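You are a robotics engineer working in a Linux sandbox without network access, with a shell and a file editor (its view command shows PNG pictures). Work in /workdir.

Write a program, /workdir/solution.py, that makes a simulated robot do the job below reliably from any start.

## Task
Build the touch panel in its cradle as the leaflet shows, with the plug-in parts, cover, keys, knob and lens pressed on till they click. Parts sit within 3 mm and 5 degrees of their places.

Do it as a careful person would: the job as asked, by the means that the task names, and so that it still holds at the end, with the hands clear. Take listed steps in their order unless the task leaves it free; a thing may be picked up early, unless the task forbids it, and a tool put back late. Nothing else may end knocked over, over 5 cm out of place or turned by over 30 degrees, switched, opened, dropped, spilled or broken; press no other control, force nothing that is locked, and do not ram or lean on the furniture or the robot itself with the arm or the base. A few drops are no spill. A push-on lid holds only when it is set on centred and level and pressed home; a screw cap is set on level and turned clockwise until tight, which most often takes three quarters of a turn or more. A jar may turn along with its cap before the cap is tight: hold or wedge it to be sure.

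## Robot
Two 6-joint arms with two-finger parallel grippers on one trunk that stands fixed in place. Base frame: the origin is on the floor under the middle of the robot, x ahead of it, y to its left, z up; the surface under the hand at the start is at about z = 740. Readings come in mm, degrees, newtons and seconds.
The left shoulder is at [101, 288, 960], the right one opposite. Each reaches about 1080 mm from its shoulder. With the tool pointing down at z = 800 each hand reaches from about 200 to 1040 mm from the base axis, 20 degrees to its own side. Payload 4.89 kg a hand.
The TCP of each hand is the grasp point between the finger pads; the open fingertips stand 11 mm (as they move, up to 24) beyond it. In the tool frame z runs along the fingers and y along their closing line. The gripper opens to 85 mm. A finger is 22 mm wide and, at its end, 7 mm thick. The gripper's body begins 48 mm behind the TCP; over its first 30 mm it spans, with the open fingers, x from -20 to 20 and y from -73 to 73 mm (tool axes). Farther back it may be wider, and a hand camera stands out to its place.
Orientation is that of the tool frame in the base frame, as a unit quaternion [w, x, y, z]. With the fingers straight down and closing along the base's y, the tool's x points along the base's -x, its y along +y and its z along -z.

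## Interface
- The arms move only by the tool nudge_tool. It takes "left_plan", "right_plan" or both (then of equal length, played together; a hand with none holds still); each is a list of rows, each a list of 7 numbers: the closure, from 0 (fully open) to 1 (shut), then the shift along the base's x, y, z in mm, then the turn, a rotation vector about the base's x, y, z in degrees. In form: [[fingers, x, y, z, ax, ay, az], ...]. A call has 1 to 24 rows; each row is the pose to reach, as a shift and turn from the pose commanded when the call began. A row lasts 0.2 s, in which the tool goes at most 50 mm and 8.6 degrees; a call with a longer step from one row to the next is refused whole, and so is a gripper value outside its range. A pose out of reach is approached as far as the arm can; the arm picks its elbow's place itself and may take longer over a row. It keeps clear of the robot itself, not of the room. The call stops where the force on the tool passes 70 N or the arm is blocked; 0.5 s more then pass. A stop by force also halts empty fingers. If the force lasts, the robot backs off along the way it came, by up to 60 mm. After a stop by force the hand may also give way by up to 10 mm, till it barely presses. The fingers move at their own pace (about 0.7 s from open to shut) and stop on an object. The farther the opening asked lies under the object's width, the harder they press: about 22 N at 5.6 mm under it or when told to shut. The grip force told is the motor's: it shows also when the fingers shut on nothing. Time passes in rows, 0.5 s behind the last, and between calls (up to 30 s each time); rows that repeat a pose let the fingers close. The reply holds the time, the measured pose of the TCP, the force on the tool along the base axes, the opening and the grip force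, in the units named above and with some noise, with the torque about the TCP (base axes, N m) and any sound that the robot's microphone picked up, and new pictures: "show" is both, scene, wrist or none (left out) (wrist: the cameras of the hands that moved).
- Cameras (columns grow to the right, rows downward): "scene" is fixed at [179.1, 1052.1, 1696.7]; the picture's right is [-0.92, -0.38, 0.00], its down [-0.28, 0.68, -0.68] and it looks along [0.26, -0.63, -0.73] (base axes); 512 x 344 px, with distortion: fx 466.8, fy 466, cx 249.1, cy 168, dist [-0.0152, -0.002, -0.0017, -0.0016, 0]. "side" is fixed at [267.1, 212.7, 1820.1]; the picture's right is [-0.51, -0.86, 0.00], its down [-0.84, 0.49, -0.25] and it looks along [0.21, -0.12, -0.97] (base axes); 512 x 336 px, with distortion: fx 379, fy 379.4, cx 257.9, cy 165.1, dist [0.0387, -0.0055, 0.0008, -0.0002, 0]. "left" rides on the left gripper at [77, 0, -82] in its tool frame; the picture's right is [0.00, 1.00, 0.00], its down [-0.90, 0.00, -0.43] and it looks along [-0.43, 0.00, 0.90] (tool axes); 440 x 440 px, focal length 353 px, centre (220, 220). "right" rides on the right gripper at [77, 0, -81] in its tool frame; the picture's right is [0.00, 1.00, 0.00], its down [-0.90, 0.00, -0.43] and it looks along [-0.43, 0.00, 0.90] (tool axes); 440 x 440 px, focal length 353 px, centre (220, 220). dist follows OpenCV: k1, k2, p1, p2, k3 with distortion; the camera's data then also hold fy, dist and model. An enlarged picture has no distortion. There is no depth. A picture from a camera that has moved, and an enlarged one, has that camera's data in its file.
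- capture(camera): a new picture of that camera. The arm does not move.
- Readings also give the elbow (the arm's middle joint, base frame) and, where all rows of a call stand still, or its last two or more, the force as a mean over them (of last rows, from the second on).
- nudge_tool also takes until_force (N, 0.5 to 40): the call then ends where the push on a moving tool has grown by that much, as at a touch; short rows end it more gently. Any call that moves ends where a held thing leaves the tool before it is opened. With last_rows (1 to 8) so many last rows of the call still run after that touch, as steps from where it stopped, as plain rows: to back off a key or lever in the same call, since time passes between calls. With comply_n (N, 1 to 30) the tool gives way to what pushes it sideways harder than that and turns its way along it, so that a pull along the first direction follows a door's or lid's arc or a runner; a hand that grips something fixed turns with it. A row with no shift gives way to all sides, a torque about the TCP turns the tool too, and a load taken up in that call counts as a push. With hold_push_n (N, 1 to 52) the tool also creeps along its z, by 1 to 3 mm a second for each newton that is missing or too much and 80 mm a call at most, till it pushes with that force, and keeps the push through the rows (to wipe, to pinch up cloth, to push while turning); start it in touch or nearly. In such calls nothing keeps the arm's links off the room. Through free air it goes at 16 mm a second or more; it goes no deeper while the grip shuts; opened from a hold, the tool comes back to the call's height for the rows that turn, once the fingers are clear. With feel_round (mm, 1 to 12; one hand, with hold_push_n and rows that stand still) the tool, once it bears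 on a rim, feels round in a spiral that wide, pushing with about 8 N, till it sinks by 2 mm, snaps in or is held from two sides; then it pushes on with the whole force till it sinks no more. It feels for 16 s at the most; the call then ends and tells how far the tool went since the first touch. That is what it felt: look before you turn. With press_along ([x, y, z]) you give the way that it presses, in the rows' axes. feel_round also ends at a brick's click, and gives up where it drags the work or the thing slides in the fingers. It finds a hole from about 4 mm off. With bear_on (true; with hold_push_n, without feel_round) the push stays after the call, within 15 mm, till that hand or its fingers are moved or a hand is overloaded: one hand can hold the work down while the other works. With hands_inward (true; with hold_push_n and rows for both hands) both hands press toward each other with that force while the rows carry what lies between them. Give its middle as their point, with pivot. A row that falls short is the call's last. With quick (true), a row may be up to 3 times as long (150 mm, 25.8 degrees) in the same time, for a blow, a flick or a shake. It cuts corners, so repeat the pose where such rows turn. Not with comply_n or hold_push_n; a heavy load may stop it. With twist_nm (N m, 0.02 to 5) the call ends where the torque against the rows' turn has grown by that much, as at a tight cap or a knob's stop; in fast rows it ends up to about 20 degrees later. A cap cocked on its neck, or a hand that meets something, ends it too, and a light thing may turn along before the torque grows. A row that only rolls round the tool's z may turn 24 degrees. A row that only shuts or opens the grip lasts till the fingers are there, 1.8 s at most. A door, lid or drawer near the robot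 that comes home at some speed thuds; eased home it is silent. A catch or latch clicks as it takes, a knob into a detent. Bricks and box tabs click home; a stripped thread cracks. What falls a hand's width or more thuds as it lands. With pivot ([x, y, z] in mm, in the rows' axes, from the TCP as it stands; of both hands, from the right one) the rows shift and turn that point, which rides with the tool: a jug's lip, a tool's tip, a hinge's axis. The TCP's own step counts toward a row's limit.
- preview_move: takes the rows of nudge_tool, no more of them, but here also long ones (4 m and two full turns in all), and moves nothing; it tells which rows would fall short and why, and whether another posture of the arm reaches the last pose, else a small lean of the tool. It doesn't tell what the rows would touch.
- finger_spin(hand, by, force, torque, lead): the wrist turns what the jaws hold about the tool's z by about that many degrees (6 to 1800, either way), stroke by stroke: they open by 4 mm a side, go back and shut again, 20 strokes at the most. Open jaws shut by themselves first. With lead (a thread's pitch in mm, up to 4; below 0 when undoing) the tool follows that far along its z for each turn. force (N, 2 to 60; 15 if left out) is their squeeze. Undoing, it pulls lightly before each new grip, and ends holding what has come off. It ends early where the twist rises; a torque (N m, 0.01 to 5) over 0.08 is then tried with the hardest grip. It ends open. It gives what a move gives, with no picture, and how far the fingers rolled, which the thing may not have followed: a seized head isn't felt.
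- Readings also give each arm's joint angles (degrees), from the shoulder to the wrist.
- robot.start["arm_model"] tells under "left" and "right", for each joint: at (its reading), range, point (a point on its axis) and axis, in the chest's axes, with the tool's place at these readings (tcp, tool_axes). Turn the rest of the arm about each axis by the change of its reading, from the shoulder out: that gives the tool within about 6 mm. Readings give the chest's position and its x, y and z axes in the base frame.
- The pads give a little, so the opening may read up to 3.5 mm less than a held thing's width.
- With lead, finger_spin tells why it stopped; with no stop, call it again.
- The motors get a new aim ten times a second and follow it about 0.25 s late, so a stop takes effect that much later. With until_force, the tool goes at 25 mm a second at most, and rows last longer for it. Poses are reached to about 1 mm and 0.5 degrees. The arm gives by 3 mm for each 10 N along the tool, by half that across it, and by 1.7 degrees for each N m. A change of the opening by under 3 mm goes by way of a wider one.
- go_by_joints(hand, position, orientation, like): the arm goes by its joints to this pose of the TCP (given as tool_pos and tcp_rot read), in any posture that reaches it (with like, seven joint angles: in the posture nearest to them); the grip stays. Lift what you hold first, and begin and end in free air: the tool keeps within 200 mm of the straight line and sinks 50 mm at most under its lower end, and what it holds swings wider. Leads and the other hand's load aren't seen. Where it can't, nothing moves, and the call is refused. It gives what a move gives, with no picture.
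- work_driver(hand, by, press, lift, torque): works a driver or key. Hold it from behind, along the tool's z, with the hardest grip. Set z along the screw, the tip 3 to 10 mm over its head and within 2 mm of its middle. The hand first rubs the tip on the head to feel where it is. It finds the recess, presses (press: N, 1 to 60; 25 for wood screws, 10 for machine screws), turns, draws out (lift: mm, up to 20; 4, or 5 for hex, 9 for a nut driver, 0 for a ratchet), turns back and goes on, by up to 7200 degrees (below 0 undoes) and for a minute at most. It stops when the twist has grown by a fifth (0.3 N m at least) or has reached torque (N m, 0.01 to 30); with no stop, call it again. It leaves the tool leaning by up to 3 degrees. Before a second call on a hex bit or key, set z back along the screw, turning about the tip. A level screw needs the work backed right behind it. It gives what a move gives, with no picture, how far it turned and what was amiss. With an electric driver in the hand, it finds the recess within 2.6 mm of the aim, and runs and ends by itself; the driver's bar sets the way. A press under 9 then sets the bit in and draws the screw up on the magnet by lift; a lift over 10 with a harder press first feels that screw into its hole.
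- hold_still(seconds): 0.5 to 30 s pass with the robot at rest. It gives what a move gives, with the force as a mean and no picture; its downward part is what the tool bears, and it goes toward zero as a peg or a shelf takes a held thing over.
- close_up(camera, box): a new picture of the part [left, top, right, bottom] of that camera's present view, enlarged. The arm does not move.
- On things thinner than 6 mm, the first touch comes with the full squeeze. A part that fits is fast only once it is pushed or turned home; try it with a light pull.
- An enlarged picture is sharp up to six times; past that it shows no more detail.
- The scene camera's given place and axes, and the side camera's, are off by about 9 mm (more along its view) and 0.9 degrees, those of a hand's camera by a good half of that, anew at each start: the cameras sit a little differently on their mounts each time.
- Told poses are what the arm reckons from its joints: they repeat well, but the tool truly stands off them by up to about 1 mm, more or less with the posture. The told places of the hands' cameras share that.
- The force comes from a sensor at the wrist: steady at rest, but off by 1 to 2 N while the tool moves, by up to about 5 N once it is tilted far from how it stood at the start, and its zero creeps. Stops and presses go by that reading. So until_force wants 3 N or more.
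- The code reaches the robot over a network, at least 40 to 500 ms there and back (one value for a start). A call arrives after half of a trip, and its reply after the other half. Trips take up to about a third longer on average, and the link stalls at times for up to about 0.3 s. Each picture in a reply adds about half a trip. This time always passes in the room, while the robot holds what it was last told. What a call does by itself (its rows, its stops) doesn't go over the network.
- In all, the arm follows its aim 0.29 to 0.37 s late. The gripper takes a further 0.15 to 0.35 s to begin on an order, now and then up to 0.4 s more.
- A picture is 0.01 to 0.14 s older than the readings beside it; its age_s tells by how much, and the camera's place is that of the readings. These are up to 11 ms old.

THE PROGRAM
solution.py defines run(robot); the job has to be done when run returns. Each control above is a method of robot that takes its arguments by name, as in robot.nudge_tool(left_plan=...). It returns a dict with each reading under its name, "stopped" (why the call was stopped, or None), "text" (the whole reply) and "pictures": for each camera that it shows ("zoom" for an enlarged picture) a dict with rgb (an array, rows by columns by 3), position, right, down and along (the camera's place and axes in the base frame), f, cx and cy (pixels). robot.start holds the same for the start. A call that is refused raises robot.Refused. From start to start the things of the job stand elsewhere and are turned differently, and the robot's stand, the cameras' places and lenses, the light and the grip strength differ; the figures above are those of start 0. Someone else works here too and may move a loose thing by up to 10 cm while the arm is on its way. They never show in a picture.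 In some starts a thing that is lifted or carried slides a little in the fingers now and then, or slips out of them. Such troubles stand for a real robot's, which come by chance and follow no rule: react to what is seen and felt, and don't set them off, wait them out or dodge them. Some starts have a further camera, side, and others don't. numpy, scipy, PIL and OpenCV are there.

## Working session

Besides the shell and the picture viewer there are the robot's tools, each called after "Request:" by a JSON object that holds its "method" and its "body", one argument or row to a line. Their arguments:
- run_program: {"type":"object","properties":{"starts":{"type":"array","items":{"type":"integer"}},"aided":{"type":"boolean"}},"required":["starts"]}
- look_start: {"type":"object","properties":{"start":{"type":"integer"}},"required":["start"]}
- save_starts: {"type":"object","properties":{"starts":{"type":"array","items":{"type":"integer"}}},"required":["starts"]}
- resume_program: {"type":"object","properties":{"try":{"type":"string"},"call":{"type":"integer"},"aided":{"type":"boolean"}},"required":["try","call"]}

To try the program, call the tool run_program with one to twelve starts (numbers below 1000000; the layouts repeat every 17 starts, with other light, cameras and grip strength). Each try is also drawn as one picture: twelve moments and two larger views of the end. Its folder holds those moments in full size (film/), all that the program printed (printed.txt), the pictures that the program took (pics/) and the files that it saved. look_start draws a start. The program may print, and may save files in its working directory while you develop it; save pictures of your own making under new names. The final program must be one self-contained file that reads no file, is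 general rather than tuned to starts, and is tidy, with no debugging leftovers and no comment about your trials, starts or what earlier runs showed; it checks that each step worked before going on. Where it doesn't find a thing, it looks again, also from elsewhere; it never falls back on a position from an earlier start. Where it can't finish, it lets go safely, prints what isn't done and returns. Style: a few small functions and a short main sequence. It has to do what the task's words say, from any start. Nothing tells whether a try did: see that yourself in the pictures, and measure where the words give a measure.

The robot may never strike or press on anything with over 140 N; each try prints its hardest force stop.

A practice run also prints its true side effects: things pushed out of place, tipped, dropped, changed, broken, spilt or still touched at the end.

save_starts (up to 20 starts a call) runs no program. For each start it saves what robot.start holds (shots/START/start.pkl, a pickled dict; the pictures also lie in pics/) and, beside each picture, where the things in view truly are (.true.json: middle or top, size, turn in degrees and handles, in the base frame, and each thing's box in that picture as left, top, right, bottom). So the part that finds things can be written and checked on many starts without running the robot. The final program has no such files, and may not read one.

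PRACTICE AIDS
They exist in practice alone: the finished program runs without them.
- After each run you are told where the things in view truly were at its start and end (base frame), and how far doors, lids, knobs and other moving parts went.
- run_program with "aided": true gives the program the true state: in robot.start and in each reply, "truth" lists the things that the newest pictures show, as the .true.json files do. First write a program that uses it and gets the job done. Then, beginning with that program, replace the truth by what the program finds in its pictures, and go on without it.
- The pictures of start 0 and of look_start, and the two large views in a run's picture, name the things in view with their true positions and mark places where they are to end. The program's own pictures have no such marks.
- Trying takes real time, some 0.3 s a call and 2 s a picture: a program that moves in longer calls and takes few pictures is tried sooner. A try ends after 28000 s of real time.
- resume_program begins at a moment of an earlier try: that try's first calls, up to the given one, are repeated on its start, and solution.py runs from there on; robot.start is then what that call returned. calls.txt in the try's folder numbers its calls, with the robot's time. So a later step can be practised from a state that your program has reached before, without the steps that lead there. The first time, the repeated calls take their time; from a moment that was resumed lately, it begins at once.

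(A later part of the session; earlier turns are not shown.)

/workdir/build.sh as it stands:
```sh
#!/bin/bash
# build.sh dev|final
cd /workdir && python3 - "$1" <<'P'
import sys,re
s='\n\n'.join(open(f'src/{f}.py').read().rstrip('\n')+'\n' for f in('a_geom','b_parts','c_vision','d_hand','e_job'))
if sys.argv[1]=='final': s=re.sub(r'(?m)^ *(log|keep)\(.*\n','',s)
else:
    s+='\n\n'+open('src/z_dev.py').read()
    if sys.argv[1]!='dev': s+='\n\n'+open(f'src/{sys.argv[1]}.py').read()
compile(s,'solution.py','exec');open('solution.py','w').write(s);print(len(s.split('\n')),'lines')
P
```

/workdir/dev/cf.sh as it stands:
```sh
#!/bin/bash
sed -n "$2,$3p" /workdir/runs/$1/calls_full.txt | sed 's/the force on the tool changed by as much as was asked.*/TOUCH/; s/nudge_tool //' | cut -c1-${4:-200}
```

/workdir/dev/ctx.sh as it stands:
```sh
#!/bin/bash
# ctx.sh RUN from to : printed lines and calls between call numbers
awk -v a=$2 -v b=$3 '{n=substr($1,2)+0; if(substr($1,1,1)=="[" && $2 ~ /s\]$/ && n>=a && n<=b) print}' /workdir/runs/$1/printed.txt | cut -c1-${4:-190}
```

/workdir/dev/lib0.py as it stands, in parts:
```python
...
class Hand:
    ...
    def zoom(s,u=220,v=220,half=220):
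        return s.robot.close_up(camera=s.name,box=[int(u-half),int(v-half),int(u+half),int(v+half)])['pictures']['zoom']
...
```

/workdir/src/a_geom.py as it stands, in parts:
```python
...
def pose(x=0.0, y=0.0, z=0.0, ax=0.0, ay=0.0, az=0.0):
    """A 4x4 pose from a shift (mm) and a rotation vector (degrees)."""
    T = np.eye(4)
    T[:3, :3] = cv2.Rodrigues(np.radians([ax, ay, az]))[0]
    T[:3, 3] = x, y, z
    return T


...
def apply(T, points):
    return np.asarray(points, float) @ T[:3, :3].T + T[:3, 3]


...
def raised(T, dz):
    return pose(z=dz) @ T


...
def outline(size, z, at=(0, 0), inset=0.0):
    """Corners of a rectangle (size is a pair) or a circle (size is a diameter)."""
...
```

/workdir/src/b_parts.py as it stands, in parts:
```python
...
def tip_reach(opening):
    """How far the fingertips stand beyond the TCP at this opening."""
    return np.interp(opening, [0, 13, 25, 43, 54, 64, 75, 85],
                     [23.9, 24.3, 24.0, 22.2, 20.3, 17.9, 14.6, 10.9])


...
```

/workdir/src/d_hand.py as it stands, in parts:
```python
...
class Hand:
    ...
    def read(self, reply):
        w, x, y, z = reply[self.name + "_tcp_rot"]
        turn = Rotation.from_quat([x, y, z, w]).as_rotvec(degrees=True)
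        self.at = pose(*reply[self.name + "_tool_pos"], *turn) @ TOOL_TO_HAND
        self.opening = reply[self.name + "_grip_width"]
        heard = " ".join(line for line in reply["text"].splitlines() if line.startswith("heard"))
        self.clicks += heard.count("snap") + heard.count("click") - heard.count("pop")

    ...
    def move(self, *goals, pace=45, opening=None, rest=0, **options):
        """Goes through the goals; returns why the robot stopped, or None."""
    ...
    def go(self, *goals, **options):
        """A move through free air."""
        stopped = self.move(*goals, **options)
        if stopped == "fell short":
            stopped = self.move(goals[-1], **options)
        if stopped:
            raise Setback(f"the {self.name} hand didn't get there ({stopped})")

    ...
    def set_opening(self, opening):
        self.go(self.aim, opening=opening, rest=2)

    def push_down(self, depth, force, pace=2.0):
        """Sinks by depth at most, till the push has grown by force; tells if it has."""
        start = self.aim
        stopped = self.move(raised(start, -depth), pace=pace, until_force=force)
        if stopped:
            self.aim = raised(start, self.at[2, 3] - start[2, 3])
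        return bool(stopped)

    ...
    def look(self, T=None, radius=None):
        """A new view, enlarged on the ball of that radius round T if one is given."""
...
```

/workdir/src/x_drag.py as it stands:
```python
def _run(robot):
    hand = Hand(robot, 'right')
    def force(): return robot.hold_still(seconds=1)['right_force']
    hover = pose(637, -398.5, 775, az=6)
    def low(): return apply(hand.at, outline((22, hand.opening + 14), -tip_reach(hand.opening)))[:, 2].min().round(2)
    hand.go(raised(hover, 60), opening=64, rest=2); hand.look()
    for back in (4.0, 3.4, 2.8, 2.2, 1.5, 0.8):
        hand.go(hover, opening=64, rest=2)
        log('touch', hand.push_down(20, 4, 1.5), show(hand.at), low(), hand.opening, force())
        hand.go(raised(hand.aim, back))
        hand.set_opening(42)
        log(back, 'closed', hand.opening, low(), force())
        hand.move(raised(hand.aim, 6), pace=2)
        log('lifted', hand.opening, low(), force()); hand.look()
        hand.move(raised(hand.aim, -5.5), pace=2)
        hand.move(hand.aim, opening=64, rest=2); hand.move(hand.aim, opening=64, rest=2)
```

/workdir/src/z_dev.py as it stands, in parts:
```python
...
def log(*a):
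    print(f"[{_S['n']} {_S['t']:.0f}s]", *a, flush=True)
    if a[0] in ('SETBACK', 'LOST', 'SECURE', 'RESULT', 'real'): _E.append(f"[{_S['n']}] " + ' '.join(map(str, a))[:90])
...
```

```bash
cd /workdir && dev/ctx.sh 013_start11 0 150 | cut -c1-120
```

```text
[5 906s] touch True (637.4 -398.5 765.8 yaw 6.0 tilt 0.4) 747.76 64.4 [0.3, 0.0, 0.6]
[8 912s] 4.0 closed 42.4 747.59 [0.3, -0.2, -0.9]
[10 916s] lifted 42.4 752.79 [0.0, -0.5, -0.5]
[17 929s] touch True (636.8 -398.5 765.9 yaw 6.0 tilt 0.4) 747.85 64.4 [-0.3, -0.4, -0.2]
[20 934s] 3.4 closed 42.4 746.59 [-0.5, -0.1, -0.6]
[22 938s] lifted 42.4 752.29 [0.2, -0.1, -0.6]
[29 951s] touch True (636.8 -398.7 765.7 yaw 6.0 tilt 0.4) 747.65 64.4 [0.0, -0.5, 0.3]
[32 956s] 2.8 closed 42.4 746.59 [-0.1, -0.2, -0.5]
[34 960s] lifted 42.4 751.89 [0.5, -0.2, -0.3]
[41 973s] touch True (636.8 -398.7 765.7 yaw 6.0 tilt 0.4) 747.65 64.4 [0.3, -0.4, 0.6]
[44 979s] 2.2 closed 42.4 745.39 [0.0, -0.1, -0.1]
[46 983s] lifted 42.4 751.79 [-0.1, -0.1, -0.7]
[53 996s] touch True (636.9 -398.8 766.0 yaw 6.0 tilt 0.4) 747.95 64.4 [0.0, -0.1, 0.4]
[56 1001s] 1.5 closed 42.4 744.39 [0.0, -0.3, -0.2]
[58 1005s] lifted 42.4 750.73 [0.3, 0.2, -0.7]
[65 1018s] touch True (636.9 -398.9 765.8 yaw 6.0 tilt 0.4) 747.75 64.4 [0.2, -0.4, 0.4]
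[68 1023s] 0.8 closed 42.4 743.69 [-0.2, 0.0, -0.7]
[70 1027s] lifted 42.4 750.23 [-0.2, -0.1, -0.4]
[74 1033s] real 60 cpu 1
```

```bash
cd /workdir && python3 dev/rv.py 4 330 011_start11 36-50 012_start11 1-12 013_start11 2-12
```

```text
(no output)
```

View /workdir/view/s.png

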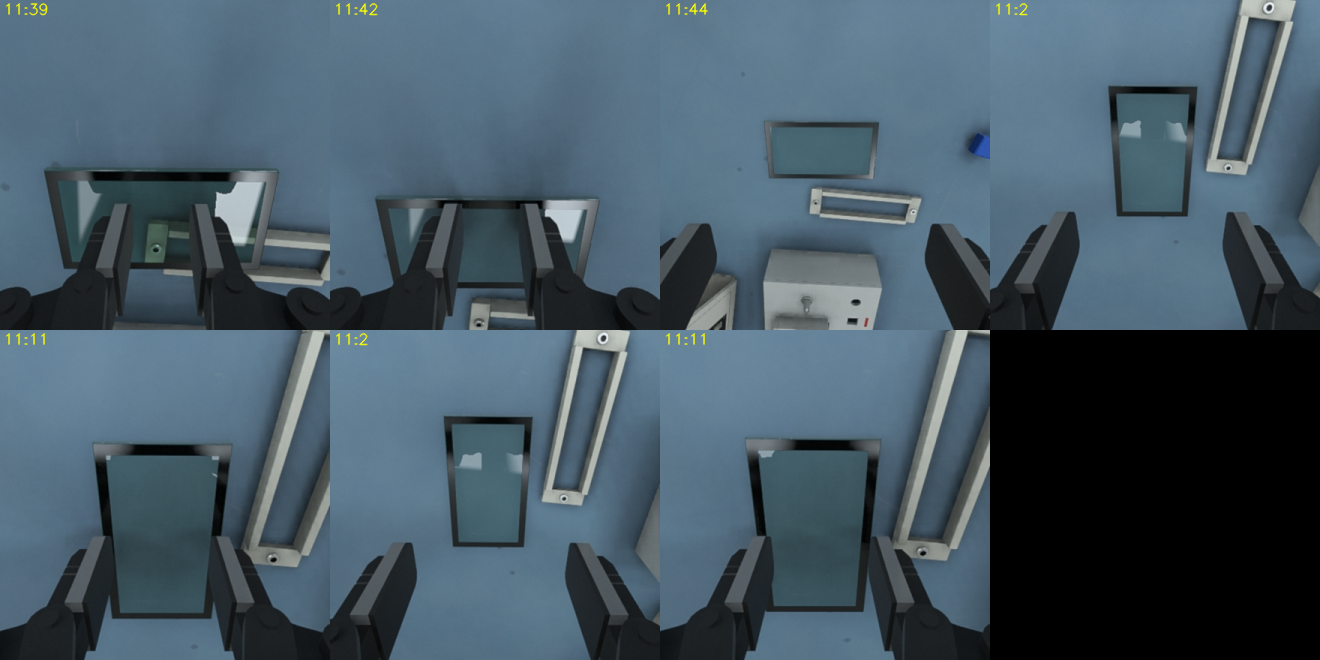

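```bash
cd /workdir && sed -i 's/pose(637, -398.5, 775/pose(617, -404, 775/' src/x_drag.py && ./build.sh x_drag
```

```text
1219 lines
```

Request:
{"method": "resume_program", "body": {
  "try": "011_start11",
  "call": 455
}}

```text
start 11: the program ran to its end; ended at 1035 s after 74 calls; force stops 0; side effects: none; picture: runs/014_start11/film.png
truly, at the start (base frame, mm): back shell middle [626.0, 280.0, 761.0], turned -77.0 degrees; circuit board middle [474.0, 298.0, 747.0], turned -89.0 degrees; spacer middle [416.0, 110.0, 751.0], turned -55.0 degrees; spacer middle [383.0, 94.0, 751.0], turned 123.0 degrees; spacer middle [427.0, 67.0, 751.0], turned -119.0 degrees; spacer middle [454.0, 177.0, 751.0], turned 171.0 degrees; display carrier middle [469.0, -168.0, 746.0], turned -89.0 degrees; display module middle [496.0, 450.0, 746.0], turned 3.0 degrees; cover glass middle [636.0, -371.0, 748.0], turned 6.0 degrees; relay middle [346.0, 196.0, 748.0], turned 39.0 degrees; relay middle [404.0, 459.0, 748.0], turned 137.0 degrees; terminal block middle [666.0, -75.0, 748.0], turned -40.0 degrees; buzzer middle [427.0, -42.0, 747.0], turned -73.0 degrees; front cover middle [620.0, -201.0, 768.0], turned -88.0 degrees; green key cap middle [462.0, -433.0, 748.0], turned 7.0 degrees; yellow key cap middle [429.0, 23.0, 748.0], turned -57.0 degrees
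truly, at the end (base frame, mm): back shell middle [560.0, 50.0, 771.0], turned -90.0 degrees; circuit board middle [559.0, 50.0, 767.0], turned -90.0 degrees; display carrier middle [559.0, 50.0, 790.0], turned -90.0 degrees; display module middle [573.0, 62.0, 790.0], turned -90.0 degrees; cover glass middle [637.0, -400.0, 741.0], turned 5.0 degrees; front cover middle [620.0, -201.0, 768.0], turned -88.0 degrees; green key cap middle [462.0, -433.0, 748.0], turned 7.0 degrees; yellow key cap middle [429.0, 23.0, 748.0], turned -57.0 degrees; blue key cap middle [503.0, -424.0, 748.0], turned -101.0 degrees; red key cap middle [342.0, -53.0, 748.0], turned -116.0 degrees; rotary knob middle [332.0, 150.0, 748.0], turned -108.0 degrees; lamp lens middle [572.0, 544.0, 749.0], turned 1.0 degrees; touch panel leaflet middle [832.0, -40.0, 873.0], turned -96.0 degrees
ue (616.3 -403.7 764.7 yaw 6.0 tilt 0.4) 746.65 64.4 [-0.2, -0.1, 0.1]
[56 1002s] 1.5 closed 42.4 743.33 [0.0, -0.3, -0.3]
[58 1006s] lifted 42.4 749.43 [0.1, 0.2, -0.4]
[65 1019s] touch True (616.6 -404.3 763.6 yaw 6.0 tilt 0.4) 745.55 64.4 [0.0, 0.0, -0.4]
[68 1025s] 0.8 closed 42.4 742.79 [0.4, -0.4, 1.3]
[70 1029s] lifted 42.4 747.93 [0.1, 0.1, 0.0]
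[74 1035s] real 88 cpu 1
                                                                                                                                                                                                                                                                                                                                                                                                                                                                                                                                                                                                                                                                                                                                                                                                                                                                                                                                                                                                                                                                                                                                                                                                                                                                                                                                                                                                                                                                                                                                                                                                                                                                                                                                                                                                                                                                                                                                                                                                                                                                                                                                                                                    [74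] real 88 cpu 1
```

```bash
cd /workdir && dev/ctx.sh 014_start11 0 150 | cut -c1-120
```

```text
[5 907s] touch True (617.2 -404.1 764.2 yaw 5.8 tilt 0.4) 746.15 64.4 [0.1, 0.1, -0.4]
[8 912s] 4.0 closed 42.4 746.09 [0.1, -0.3, -0.5]
[10 916s] lifted 42.4 751.39 [0.0, -0.3, -0.9]
[17 929s] touch True (616.8 -404.1 764.5 yaw 5.8 tilt 0.4) 746.45 64.4 [-0.5, -0.7, -0.1]
[20 934s] 3.4 closed 42.4 745.49 [-0.1, -0.2, -0.6]
[22 938s] lifted 42.4 750.89 [-0.1, 0.0, -0.6]
[29 951s] touch True (616.6 -403.9 764.5 yaw 5.8 tilt 0.4) 746.45 64.4 [-0.3, -0.9, 0.4]
[32 957s] 2.8 closed 42.4 745.23 [-0.1, 0.1, -0.2]
[34 961s] lifted 42.4 750.39 [0.3, 0.0, -0.3]
[41 973s] touch True (616.6 -403.8 764.5 yaw 6.0 tilt 0.4) 746.45 64.4 [0.1, 0.1, 0.2]
[44 979s] 2.2 closed 42.4 744.03 [-0.2, -0.1, -0.3]
[46 983s] lifted 42.4 750.73 [-0.2, 0.3, -0.7]
[53 996s] touch True (616.3 -403.7 764.7 yaw 6.0 tilt 0.4) 746.65 64.4 [-0.2, -0.1, 0.1]
[56 1002s] 1.5 closed 42.4 743.33 [0.0, -0.3, -0.3]
[58 1006s] lifted 42.4 749.43 [0.1, 0.2, -0.4]
[65 1019s] touch True (616.6 -404.3 763.6 yaw 6.0 tilt 0.4) 745.55 64.4 [0.0, 0.0, -0.4]
[68 1025s] 0.8 closed 42.4 742.79 [0.4, -0.4, 1.3]
[70 1029s] lifted 42.4 747.93 [0.1, 0.1, 0.0]
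[74 1035s] real 88 cpu 1
```

```bash
cd /workdir && cat > src/x_drag.py <<'E'
def _run(robot):
    hand = Hand(robot, 'right')
    def force(): return robot.hold_still(seconds=1)['right_force'][2]
    def low(): return apply(hand.at, outline((22, hand.opening + 14), -tip_reach(hand.opening)))[:, 2].min().round(2)
    top = pose(637, -402, 780, az=96)
    hand.go(raised(top, 40), top, opening=25, rest=2)
    log('top', hand.push_down(40, 4, 1.5), low())
    hand.move(pose(0, -40) @ hand.aim, pace=4, hold_push_n=4)
    hand.aim = hand.at
    hover = pose(637, -442, 775, az=6)
    hand.go(raised(hand.aim, 20), raised(hover, 60), rest=2)
    hand.set_opening(64); hand.look()
    for back in (4.6, 4.0, 3.4, 2.8, 2.2, 1.5, 0.8):
        hand.go(hover, opening=64, rest=2)
        a = hand.push_down(22, 4, 1.5), low()
        hand.go(raised(hand.aim, back))
        b = low()
        hand.set_opening(42)
        c = hand.opening, low(), force()
        hand.move(raised(hand.aim, 8), pace=2)
        log(back, a, b, c, 'lifted', hand.opening); hand.look()
        hand.move(raised(hand.aim, -7.5), pace=2)
        hand.move(hand.aim, opening=64, rest=2); hand.move(hand.aim, opening=64, rest=2)
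E
./build.sh x_drag
```

```text
1226 lines
```

Request:
{"method": "resume_program", "body": {
  "try": "011_start11",
  "call": 455
}}

```text
start 11: the program ran to its end; ended at 987 s after 43 calls; force stops 0; side effects: tp glass is still touched; picture: runs/015_start11/film.png
truly, at the start (base frame, mm): back shell middle [626.0, 280.0, 761.0], turned -77.0 degrees; circuit board middle [474.0, 298.0, 747.0], turned -89.0 degrees; spacer middle [416.0, 110.0, 751.0], turned -55.0 degrees; spacer middle [383.0, 94.0, 751.0], turned 123.0 degrees; spacer middle [427.0, 67.0, 751.0], turned -119.0 degrees; spacer middle [454.0, 177.0, 751.0], turned 171.0 degrees; display carrier middle [469.0, -168.0, 746.0], turned -89.0 degrees; display module middle [496.0, 450.0, 746.0], turned 3.0 degrees; cover glass middle [636.0, -371.0, 748.0], turned 6.0 degrees; relay middle [346.0, 196.0, 748.0], turned 39.0 degrees; relay middle [404.0, 459.0, 748.0], turned 137.0 degrees; terminal block middle [666.0, -75.0, 748.0], turned -40.0 degrees; buzzer middle [427.0, -42.0, 747.0], turned -73.0 degrees; front cover middle [620.0, -201.0, 768.0], turned -88.0 degrees; green key cap middle [462.0, -433.0, 748.0], turned 7.0 degrees; yellow key cap middle [429.0, 23.0, 748.0], turned -57.0 degrees
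truly, at the end (base frame, mm): back shell middle [560.0, 50.0, 771.0], turned -90.0 degrees; circuit board middle [559.0, 50.0, 767.0], turned -90.0 degrees; display carrier middle [559.0, 50.0, 790.0], turned -90.0 degrees; display module middle [573.0, 62.0, 790.0], turned -90.0 degrees; cover glass middle [639.0, -445.0, 741.0], turned 5.0 degrees; front cover middle [620.0, -201.0, 768.0], turned -88.0 degrees; green key cap middle [462.0, -433.0, 748.0], turned 7.0 degrees; yellow key cap middle [429.0, 23.0, 748.0], turned -57.0 degrees; blue key cap middle [503.0, -424.0, 748.0], turned -101.0 degrees; red key cap middle [342.0, -53.0, 748.0], turned -116.0 degrees; rotary knob middle [332.0, 150.0, 748.0], turned -108.0 degrees; lamp lens middle [572.0, 544.0, 749.0], turned 1.0 degrees; touch panel leaflet middle [832.0, -40.0, 873.0], turned -96.0 degrees
^^^^^^^^^
  File "solution.py", line 648, in go
    raise Setback(f"the {self.name} hand didn't get there ({stopped})")
<run_path>.Setback: the right hand didn't get there (fell short)

[43 987s] RESULT CRASH <run_path>.Setback: the right hand didn't get there (fell short)
[43 987s] real 48 cpu 1
                                                                                                                                                                                                                                                                                                                                                                                                                                                                                                                                                                                                                                                                                                                                                                                                                                                                                                                                                                                                                                                                                                                                                                                                                                                                   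                                                                                                                                                                                                                                                                                                                                                                                                                                                                                                                                                                                                                                                                                                                                                                                                                                                                                                                 [43] RESULT CRASH <run_path>.Setback: the right hand didn't get there (fell short)
[43] real 48 cpu 1
```

```bash
cd /workdir && dev/ctx.sh 015_start11 0 150 | cut -c1-120
```

```text
[2 900s] top True 743.07
[12 924s] 4.6 (True, 740.34) 744.12 (42.4, 742.76, 4.3) lifted 42.4
[22 945s] 4.0 (True, 740.14) 743.44 (40.8, 742.87, 6.5) lifted 42.4
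[33 967s]    >> stopped in row 5 (right hand): the held thing left the tool; the commanded pose is now the measured one
[33 967s] 3.4 (True, 740.34) 743.24 (43.2, 742.68, 14.5) lifted 42.0
[43 987s] RESULT CRASH <run_path>.Setback: the right hand didn't get there (fell short)
[43 987s] real 48 cpu 1
```

```bash
cd /workdir; dev/cf.sh 015_start11 27 44 170; python3 dev/rv.py 4 330 015_start11 2-50
```

```text
27 953.9 right 3 [0.25, 0.0, 0.0, 12.5, 0.0, 0.0, -0.0] {} -> [636.8, -443.0, 774.9] [-0.1, -0.1, -0.7] 64.4 0.0 []
28 957.9 right 15 [0.25, 0.0, 0.0, -22.0, 0.0, 0.0, 0.0] {'until_force': 4} -> [636.8, -442.4, 758.2] [-0.1, 0.1, 0.0] 64.4 0.2 ["stopped in row 14 (right hand): TOUCH
29 959.3 right 1 [0.25, 0.0, 0.0, 3.4, 0.0, 0.0, 0.0] {} -> [636.7, -442.5, 761.1] [-0.2, 0.1, -0.2] 64.4 0.0 []
30 961.4 right 3 [0.51, 0.0, 0.0, 0.0, 0.0, 0.0, 0.0] {} -> [637.5, -442.5, 765.2] [-0.7, 0.0, 7.9] 42.8 2.0 []
31 963.0 right 3 [0.51, -0.5, 0.5, -3.6, -0.13, 0.22, -0.07] {} -> [637.6, -442.3, 764.9] [-1.1, -0.3, 14.6] 43.2 2.9 []
32 965.0 hold_still  0  {'seconds': 1} -> [637.7, -442.4, 764.9] [-1.1, -0.2, 14.5] 43.2 2.9 []
33 967.4 right 5 [0.51, 0.0, 0.0, 8.0, 0.0, 0.0, 0.0] {} -> [636.1, -441.8, 765.7] [-0.1, -0.4, -0.6] 42.0 0.1 ['stopped in row 5 (right hand): the held thing left the to
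34 967.4 capture  0  {'camera': 'right'} -> ['taken']
35 969.9 right 4 [0.51, 0.0, 0.0, -7.5, -0.0, 0.0, -0.0] {} -> [636.4, -442.2, 764.7] [-4.3, 0.1, 15.5] 42.8 3.2 []
36 973.1 right 3 [0.25, 0.0, 0.0, 0.0, 0.0, 0.0, 0.0] {} -> [637.0, -441.9, 765.4] [0.2, 0.0, -0.4] 64.0 0.0 []
37 974.8 right 3 [0.25, 0.0, 0.0, 0.0, 0.0, 0.0, 0.0] {} -> [637.0, -441.9, 765.4] [0.2, -0.1, -0.2] 64.0 0.1 []
38 976.5 right 3 [0.25, 0.6, 0.2, 10.3, -0.21, -0.36, -0.07] {} -> [636.7, -442.2, 768.5] [-0.3, 0.0, -0.2] 64.0 0.1 []
39 978.2 right 3 [0.25, 0.3, 0.2, 6.5, -0.2, -0.47, -0.07] {} -> [637.4, -441.2, 775.2] [-0.2, -0.3, -0.4] 64.0 0.1 []
40 982.1 right 15 [0.25, 0.0, 0.0, -22.0, 0.0, 0.0, 0.0] {'until_force': 4} -> [637.6, -441.5, 758.2] [0.0, -0.5, 0.6] 64.0 0.0 ["stopped in row 15 (right hand): TOUCH
41 983.3 right 1 [0.25, 0.0, 0.0, 2.8, 0.0, 0.0, 0.0] {} -> [637.4, -441.3, 760.6] [-0.1, 0.0, -0.4] 64.0 0.0 []
42 985.5 right 3 [0.51, 0.0, 0.0, 0.0, 0.0, 0.0, 0.0] {} -> [637.8, -441.1, 764.9] [-1.0, 1.6, 8.2] 42.4 2.2 []
43 987.2 right 3 [0.51, -0.8, -0.9, -3.9, 0.21, 0.36, -0.07] {} -> [637.8, -441.6, 764.6] [0.4, 2.2, 16.8] 43.2 4.1 []
```

View /workdir/view/s.png

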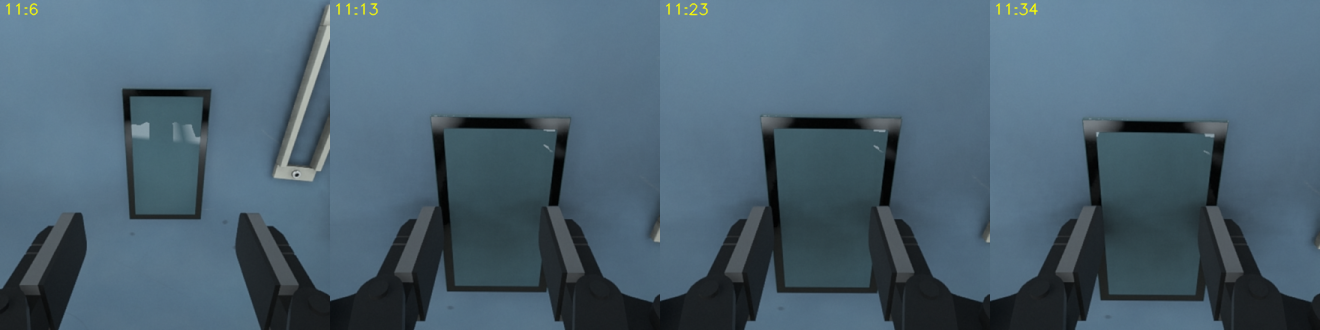

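```bash
cd /workdir && python3 - <<'E'
s=open('src/x_drag.py').read()
i=s.index("    for back in")
s=s[:i]+'''    for back, wide, shut, dy in ((0, 64, 47, 0), (1, 64, 47, 0), (1.8, 64, 47, 0), (2.6, 64, 47, 0), (3.2, 64, 47, 0), (1, 64, 47, 2.5), (0, 64, 47, 0), (1, 64, 42, 0)):
        hand.move(pose(0, dy) @ hover, opening=wide, rest=2)
        a = hand.push_down(24, 4, 1.5), low()
        hand.move(raised(hand.aim, back))
        b = low()
        hand.move(hand.aim, opening=shut, rest=2)
        c = hand.opening, low(), force()
        hand.move(raised(hand.at, 8), pace=2)
        log(back, a, b, c, 'lifted', hand.opening)
        hand.move(raised(hand.aim, -7.5), pace=2)
        hand.move(hand.aim, opening=64, rest=2); hand.move(hand.aim, opening=64, rest=2)
    hand.move(hover)
'''
s=s.replace("637, -442, 775","638, -444, 775")
open('src/x_drag.py','w').write(s)
E
./build.sh x_drag
```

```text
1227 lines
```

Request:
{"method": "resume_program", "body": {
  "try": "011_start11",
  "call": 455
}}

```text
start 11: the program ran to its end; ended at 1068 s after 79 calls; force stops 0; side effects: none; picture: runs/016_start11/film.png
truly, at the start (base frame, mm): back shell middle [626.0, 280.0, 761.0], turned -77.0 degrees; circuit board middle [474.0, 298.0, 747.0], turned -89.0 degrees; spacer middle [416.0, 110.0, 751.0], turned -55.0 degrees; spacer middle [383.0, 94.0, 751.0], turned 123.0 degrees; spacer middle [427.0, 67.0, 751.0], turned -119.0 degrees; spacer middle [454.0, 177.0, 751.0], turned 171.0 degrees; display carrier middle [469.0, -168.0, 746.0], turned -89.0 degrees; display module middle [496.0, 450.0, 746.0], turned 3.0 degrees; cover glass middle [636.0, -371.0, 748.0], turned 6.0 degrees; relay middle [346.0, 196.0, 748.0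], turned 39.0 degrees; relay middle [404.0, 459.0, 748.0], turned 137.0 degrees; terminal block middle [666.0, -75.0, 748.0], turned -40.0 degrees; buzzer middle [427.0, -42.0, 747.0], turned -73.0 degrees; front cover middle [620.0, -201.0, 768.0], turned -88.0 degrees; green key cap middle [462.0, -433.0, 748.0], turned 7.0 degrees; yellow key cap middle [429.0, 23.0, 748.0], turned -57.0 degrees
truly, at the end (base frame, mm): back shell middle [560.0, 50.0, 771.0], turned -90.0 degrees; circuit board middle [559.0, 50.0, 767.0], turned -90.0 degrees; display carrier middle [559.0, 50.0, 790.0], turned -90.0 degrees; display module middle [573.0, 62.0, 790.0], turned -90.0 degrees; cover glass middle [638.0, -446.0, 741.0], turned 6.0 degrees; front cover middle [620.0, -201.0, 768.0], turned -88.0 degrees; green key cap middle [462.0, -433.0, 748.0], turned 7.0 degrees; yellow key cap middle [429.0, 23.0, 748.0], turned -57.0 degrees; blue key cap middle [503.0, -424.0, 748.0], turned -101.0 degrees; red key cap middle [342.0, -53.0, 748.0], turned -116.0 degrees; rotary knob middle [332.0, 150.0, 748.0], turned -108.0 degrees; lamp lens middle [572.0, 544.0, 749.0], turned 1.0 degrees; touch panel leaflet middle [832.0, -40.0, 873.0], turned -96.0 degrees
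2.8) lifted 54.0
[39 984s] 2.6 (True, 740.07) 741.97 (54.0, 740.11, -0.3) lifted 54.0
[48 1003s] 3.2 (True, 740.14) 743.24 (47.6, 742.77, 6.4) lifted 47.2
[57 1022s] 1 (True, 740.24) 741.36 (54.0, 740.33, 4.2) lifted 54.0
[66 1042s] 0 (True, 740.24) 740.22 (54.0, 740.23, 7.1) lifted 54.0
[75 1061s] 1 (True, 740.08) 741.17 (54.0, 740.26, 3.1) lifted 54.0
[79 1068s] real 90 cpu 1
                                                                                                                                                                                                                                                                                                                                                                                                                                                                                                                                                                                                                                                                                                                                                                                                                                                                                                                                                                                                                                                                                                                                                                                                                                                                                                                                                                                                                                                                                                                                                                                                                                                                                                                                                                                                                                                                                                                                                                                                                                                                                                   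                                                                                 [79] real 90 cpu 1
```

```bash
cd /workdir && dev/ctx.sh 016_start11 0 150 | cut -c1-120; grep -h -A6 "===== cover glass" runs/010_start{0,5,9,10}/printed.txt | grep "pane\|gripped" | cut -c1-150
```

```text
[2 901s] top True 743.17
[12 926s] 0 (True, 740.12) 740.04 (54.0, 740.33, 6.8) lifted 54.0
[21 945s] 1 (True, 740.14) 741.24 (54.0, 740.3, 4.2) lifted 54.0
[30 965s] 1.8 (True, 740.2) 742.12 (54.0, 740.39, 2.8) lifted 54.0
[39 984s] 2.6 (True, 740.07) 741.97 (54.0, 740.11, -0.3) lifted 54.0
[48 1003s] 3.2 (True, 740.14) 743.24 (47.6, 742.77, 6.4) lifted 47.2
[57 1022s] 1 (True, 740.24) 741.36 (54.0, 740.33, 4.2) lifted 54.0
[66 1042s] 0 (True, 740.24) 740.22 (54.0, 740.23, 7.1) lifted 54.0
[75 1061s] 1 (True, 740.08) 741.17 (54.0, 740.26, 3.1) lifted 54.0
[79 1068s] real 90 cpu 1
[602 962s] pane [0.57, 0.56, 0.39, 0.58, 0.46, 0.4, 0.88, 0.88, 0.67] (565.9 -328.4 745.5 yaw 32.4 tilt 7.6)
[453 905s] pane [0.34, 0.41, 0.5, 0.71, 0.42, 0.39, 0.72, 0.71, 0.7] (745.1 -387.7 745.7 yaw 23.6 tilt 7.5)
[458 919s] gripped 43.5 54 [ 0.01  0.46 -3.63 -0.42  0.06  0.14]
[397 646s] pane [0.36, 0.37, 0.33, 0.86, 0.56, 0.38, 0.87, 0.86, 0.86] (716.6 -281.0 742.6 yaw 10.7 tilt 9.5)
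[402 658s] gripped 42.5 54 [-0.79 -0.47 -2.47 -0.52  0.05 -0.02]
[440 680s] pane [0.8, 0.79, 0.53, 0.81, 0.8, 0.6, 0.58, 0.8, 0.8] (597.8 -201.1 747.4 yaw 1.1 tilt 1.1)
[445 691s] gripped 54.1 54 [ 0.37 -0.05  0.05  0.15 -0.    0.31]
```

```bash
cd /workdir && python3 - <<'E'
import re,glob,collections
cost=collections.defaultdict(list);lk=collections.defaultdict(list);hv=collections.defaultdict(list);ck=collections.defaultdict(list)
for f in sorted(glob.glob('runs/010_*/printed.txt')):
    k=None
    for l in open(f):
        if not re.match(r'\[\d+ \d+s\]',l): continue
        w=l.split()
        if w[2]=='=====': k=' '.join(w[3:]); k='key' if 'key' in k else k
        if w[2]=='inspect': last=re.findall(r'\(([\d.]+), \[',l)
        if w[2]=='grasp': cost[k].append(float(w[4])); lk[k].append(float(last[0]))
        if w[2]=='hover': hv[k].append(float(w[-2]))
        if w[2]=='CHECK': ck[k].append(float(w[-2]))
for k in cost: print(k,len(cost[k]),'cost',sorted(cost[k])[-4:],'like',sorted(lk[k])[:4],'hover',sorted(hv[k])[:3],'check',sorted(ck[k])[:3])
E
grep -h "calib" runs/010_*/printed.txt | awk '{print $(NF-6)}' | tr '\n' ' '; grep -h "BUMP" runs/010_*/printed.txt | cut -c1-70; cat runs/010_start0/pics/*zoom.json | head -c 500; python3 -c "
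import cv2,glob;print(cv2.imread(glob.glob('runs/010_start0/pics/*zoom.png')[0]).shape)"; grep -h " real " runs/010_*/printed.txt | grep "s\]"
```

```text
back shell 15 cost [0.63, 0.63, 0.63, 0.7] like [0.81, 0.82, 0.83, 0.84] hover [0.03, 0.65, 0.68] check [0.39, 0.42, 0.43]
circuit board 11 cost [0.3, 0.31, 0.74, 0.92] like [0.85, 0.87, 0.88, 0.89] hover [0.87, 0.89, 0.9] check [0.64, 0.85, 0.85]
buzzer 11 cost [0.11, 0.39, 0.44, 0.51] like [0.93, 0.93, 0.93, 0.94] hover [0.97, 0.99, 0.99] check [0.91, 0.94, 0.94]
terminal block 12 cost [1.34, 1.45, 1.55, 1.92] like [0.9, 0.94, 0.94, 0.95] hover [0.0, 1.0, 1.0] check [0.76, 0.84, 0.84]
relay 25 cost [2.01, 2.45, 2.54, 10.27] like [0.78, 0.78, 0.87, 0.88] hover [0.0, 1.0, 1.0] check [0.73, 0.74, 0.76]
spacer 42 cost [1.54, 1.57, 1.58, 2.18] like [0.87, 0.87, 0.92, 0.92] hover [0.95, 0.95, 0.96] check [0.88, 0.91, 0.92]
display carrier 10 cost [0.83, 1.01, 1.12, 1.37] like [0.82, 0.86, 0.9, 0.9] hover [0.89, 0.91, 0.92] check [0.83, 0.85, 0.87]
display module 12 cost [4.56, 5.65, 6.99, 7.1] like [0.46, 0.55, 0.62, 0.68] hover [0.9, 0.96, 0.97] check [0.56, 0.94, 0.95]
cover glass 16 cost [0.92, 1.0, 1.13, 1.2] like [0.34, 0.57, 0.59, 0.6] hover [0.51, 0.57, 0.6] check [0.66, 0.78, 0.78]
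front cover 6 cost [0.26, 0.28, 0.29, 0.41] like [0.83, 0.93, 0.95, 0.96] hover [0.81, 0.92, 0.92] check [0.83, 0.9, 0.91]
key 23 cost [1.04, 1.22, 1.29, 15.1] like [0.79, 0.79, 0.82, 0.82] hover [0.9, 0.91, 0.93] check [0.91, 0.91, 0.92]
lens 4 cost [0.31, 0.36, 0.43, 0.49] like [0.74, 0.79, 0.85, 0.91] hover [0.99, 1.0, 1.0] check [0.97, 0.99, 1.0]
knob 4 cost [0.35, 0.4, 0.41, 0.44] like [0.87, 0.88, 0.94, 0.96] hover [0.98, 0.98, 0.99] check [0.94, 0.94, 0.94]
740.27] 740.08] 739.97] 739.76] 740.17] 741.07] 740.09] 740.28] 740.37] 740.47] 740.19] 739.27] 739.97] 739.87] 739.88] 740.16] 740.47] 739.88] 739.78] 740.38] 740.09] 739.99] 740.28] 739.96] [464 665s] BUMP [-0.1  0.3 -4.3 -0.3 -0.3  0.1]
[477 681s] BUMP [-0.3  0.3 -4.8 -0.3 -0.2  0. ]
[490 697s] BUMP [-0.5 -0.  -4.7 -0.  -0.4  0. ]
[504 715s] BUMP [ 0.  -0.2 -4.6 -0.1  0.1 -0.1]
{"position": [557.5, 277.4, 1016.6], "right": [-0.5008, 0.8655, 0.0045], "down": [0.7828, 0.4507, 0.429], "along": [0.3693, 0.2183, -0.9033], "f": 411.6, "cx": 225.3, "cy": 256.8, "age_s": 0.041}{"position": [466.9, 100.6, 1017.1], "right": [0.0045, 1.0, 0.0008], "down": [0.9031, -0.0044, 0.4296], "along": [0.4295, -0.0012, -0.9031], "f": 522.5, "cx": 226.7, "cy": 275.6, "age_s": 0.023}{"position": [354.8, 458.0, 1010.7], "right": [0.0046, 1.0, 0.0008], "down": [0.9026, -0.0044, 0.4306], "along"(440, 440, 3)
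[837 1345s] real 1088 cpu 112
[666 1182s] real 950 cpu 109
[653 1008s] real 855 cpu 103
[461 901s] real 706 cpu 86
[544 569s] real 442 cpu 43
[258 419s] real 312 cpu 42
[424 670s] real 543 cpu 71
[630 792s] real 689 cpu 90
[679 1337s] real 985 cpu 107
[225 405s] real 278 cpu 29
[510 724s] real 618 cpu 78
[627 1021s] real 822 cpu 113
```

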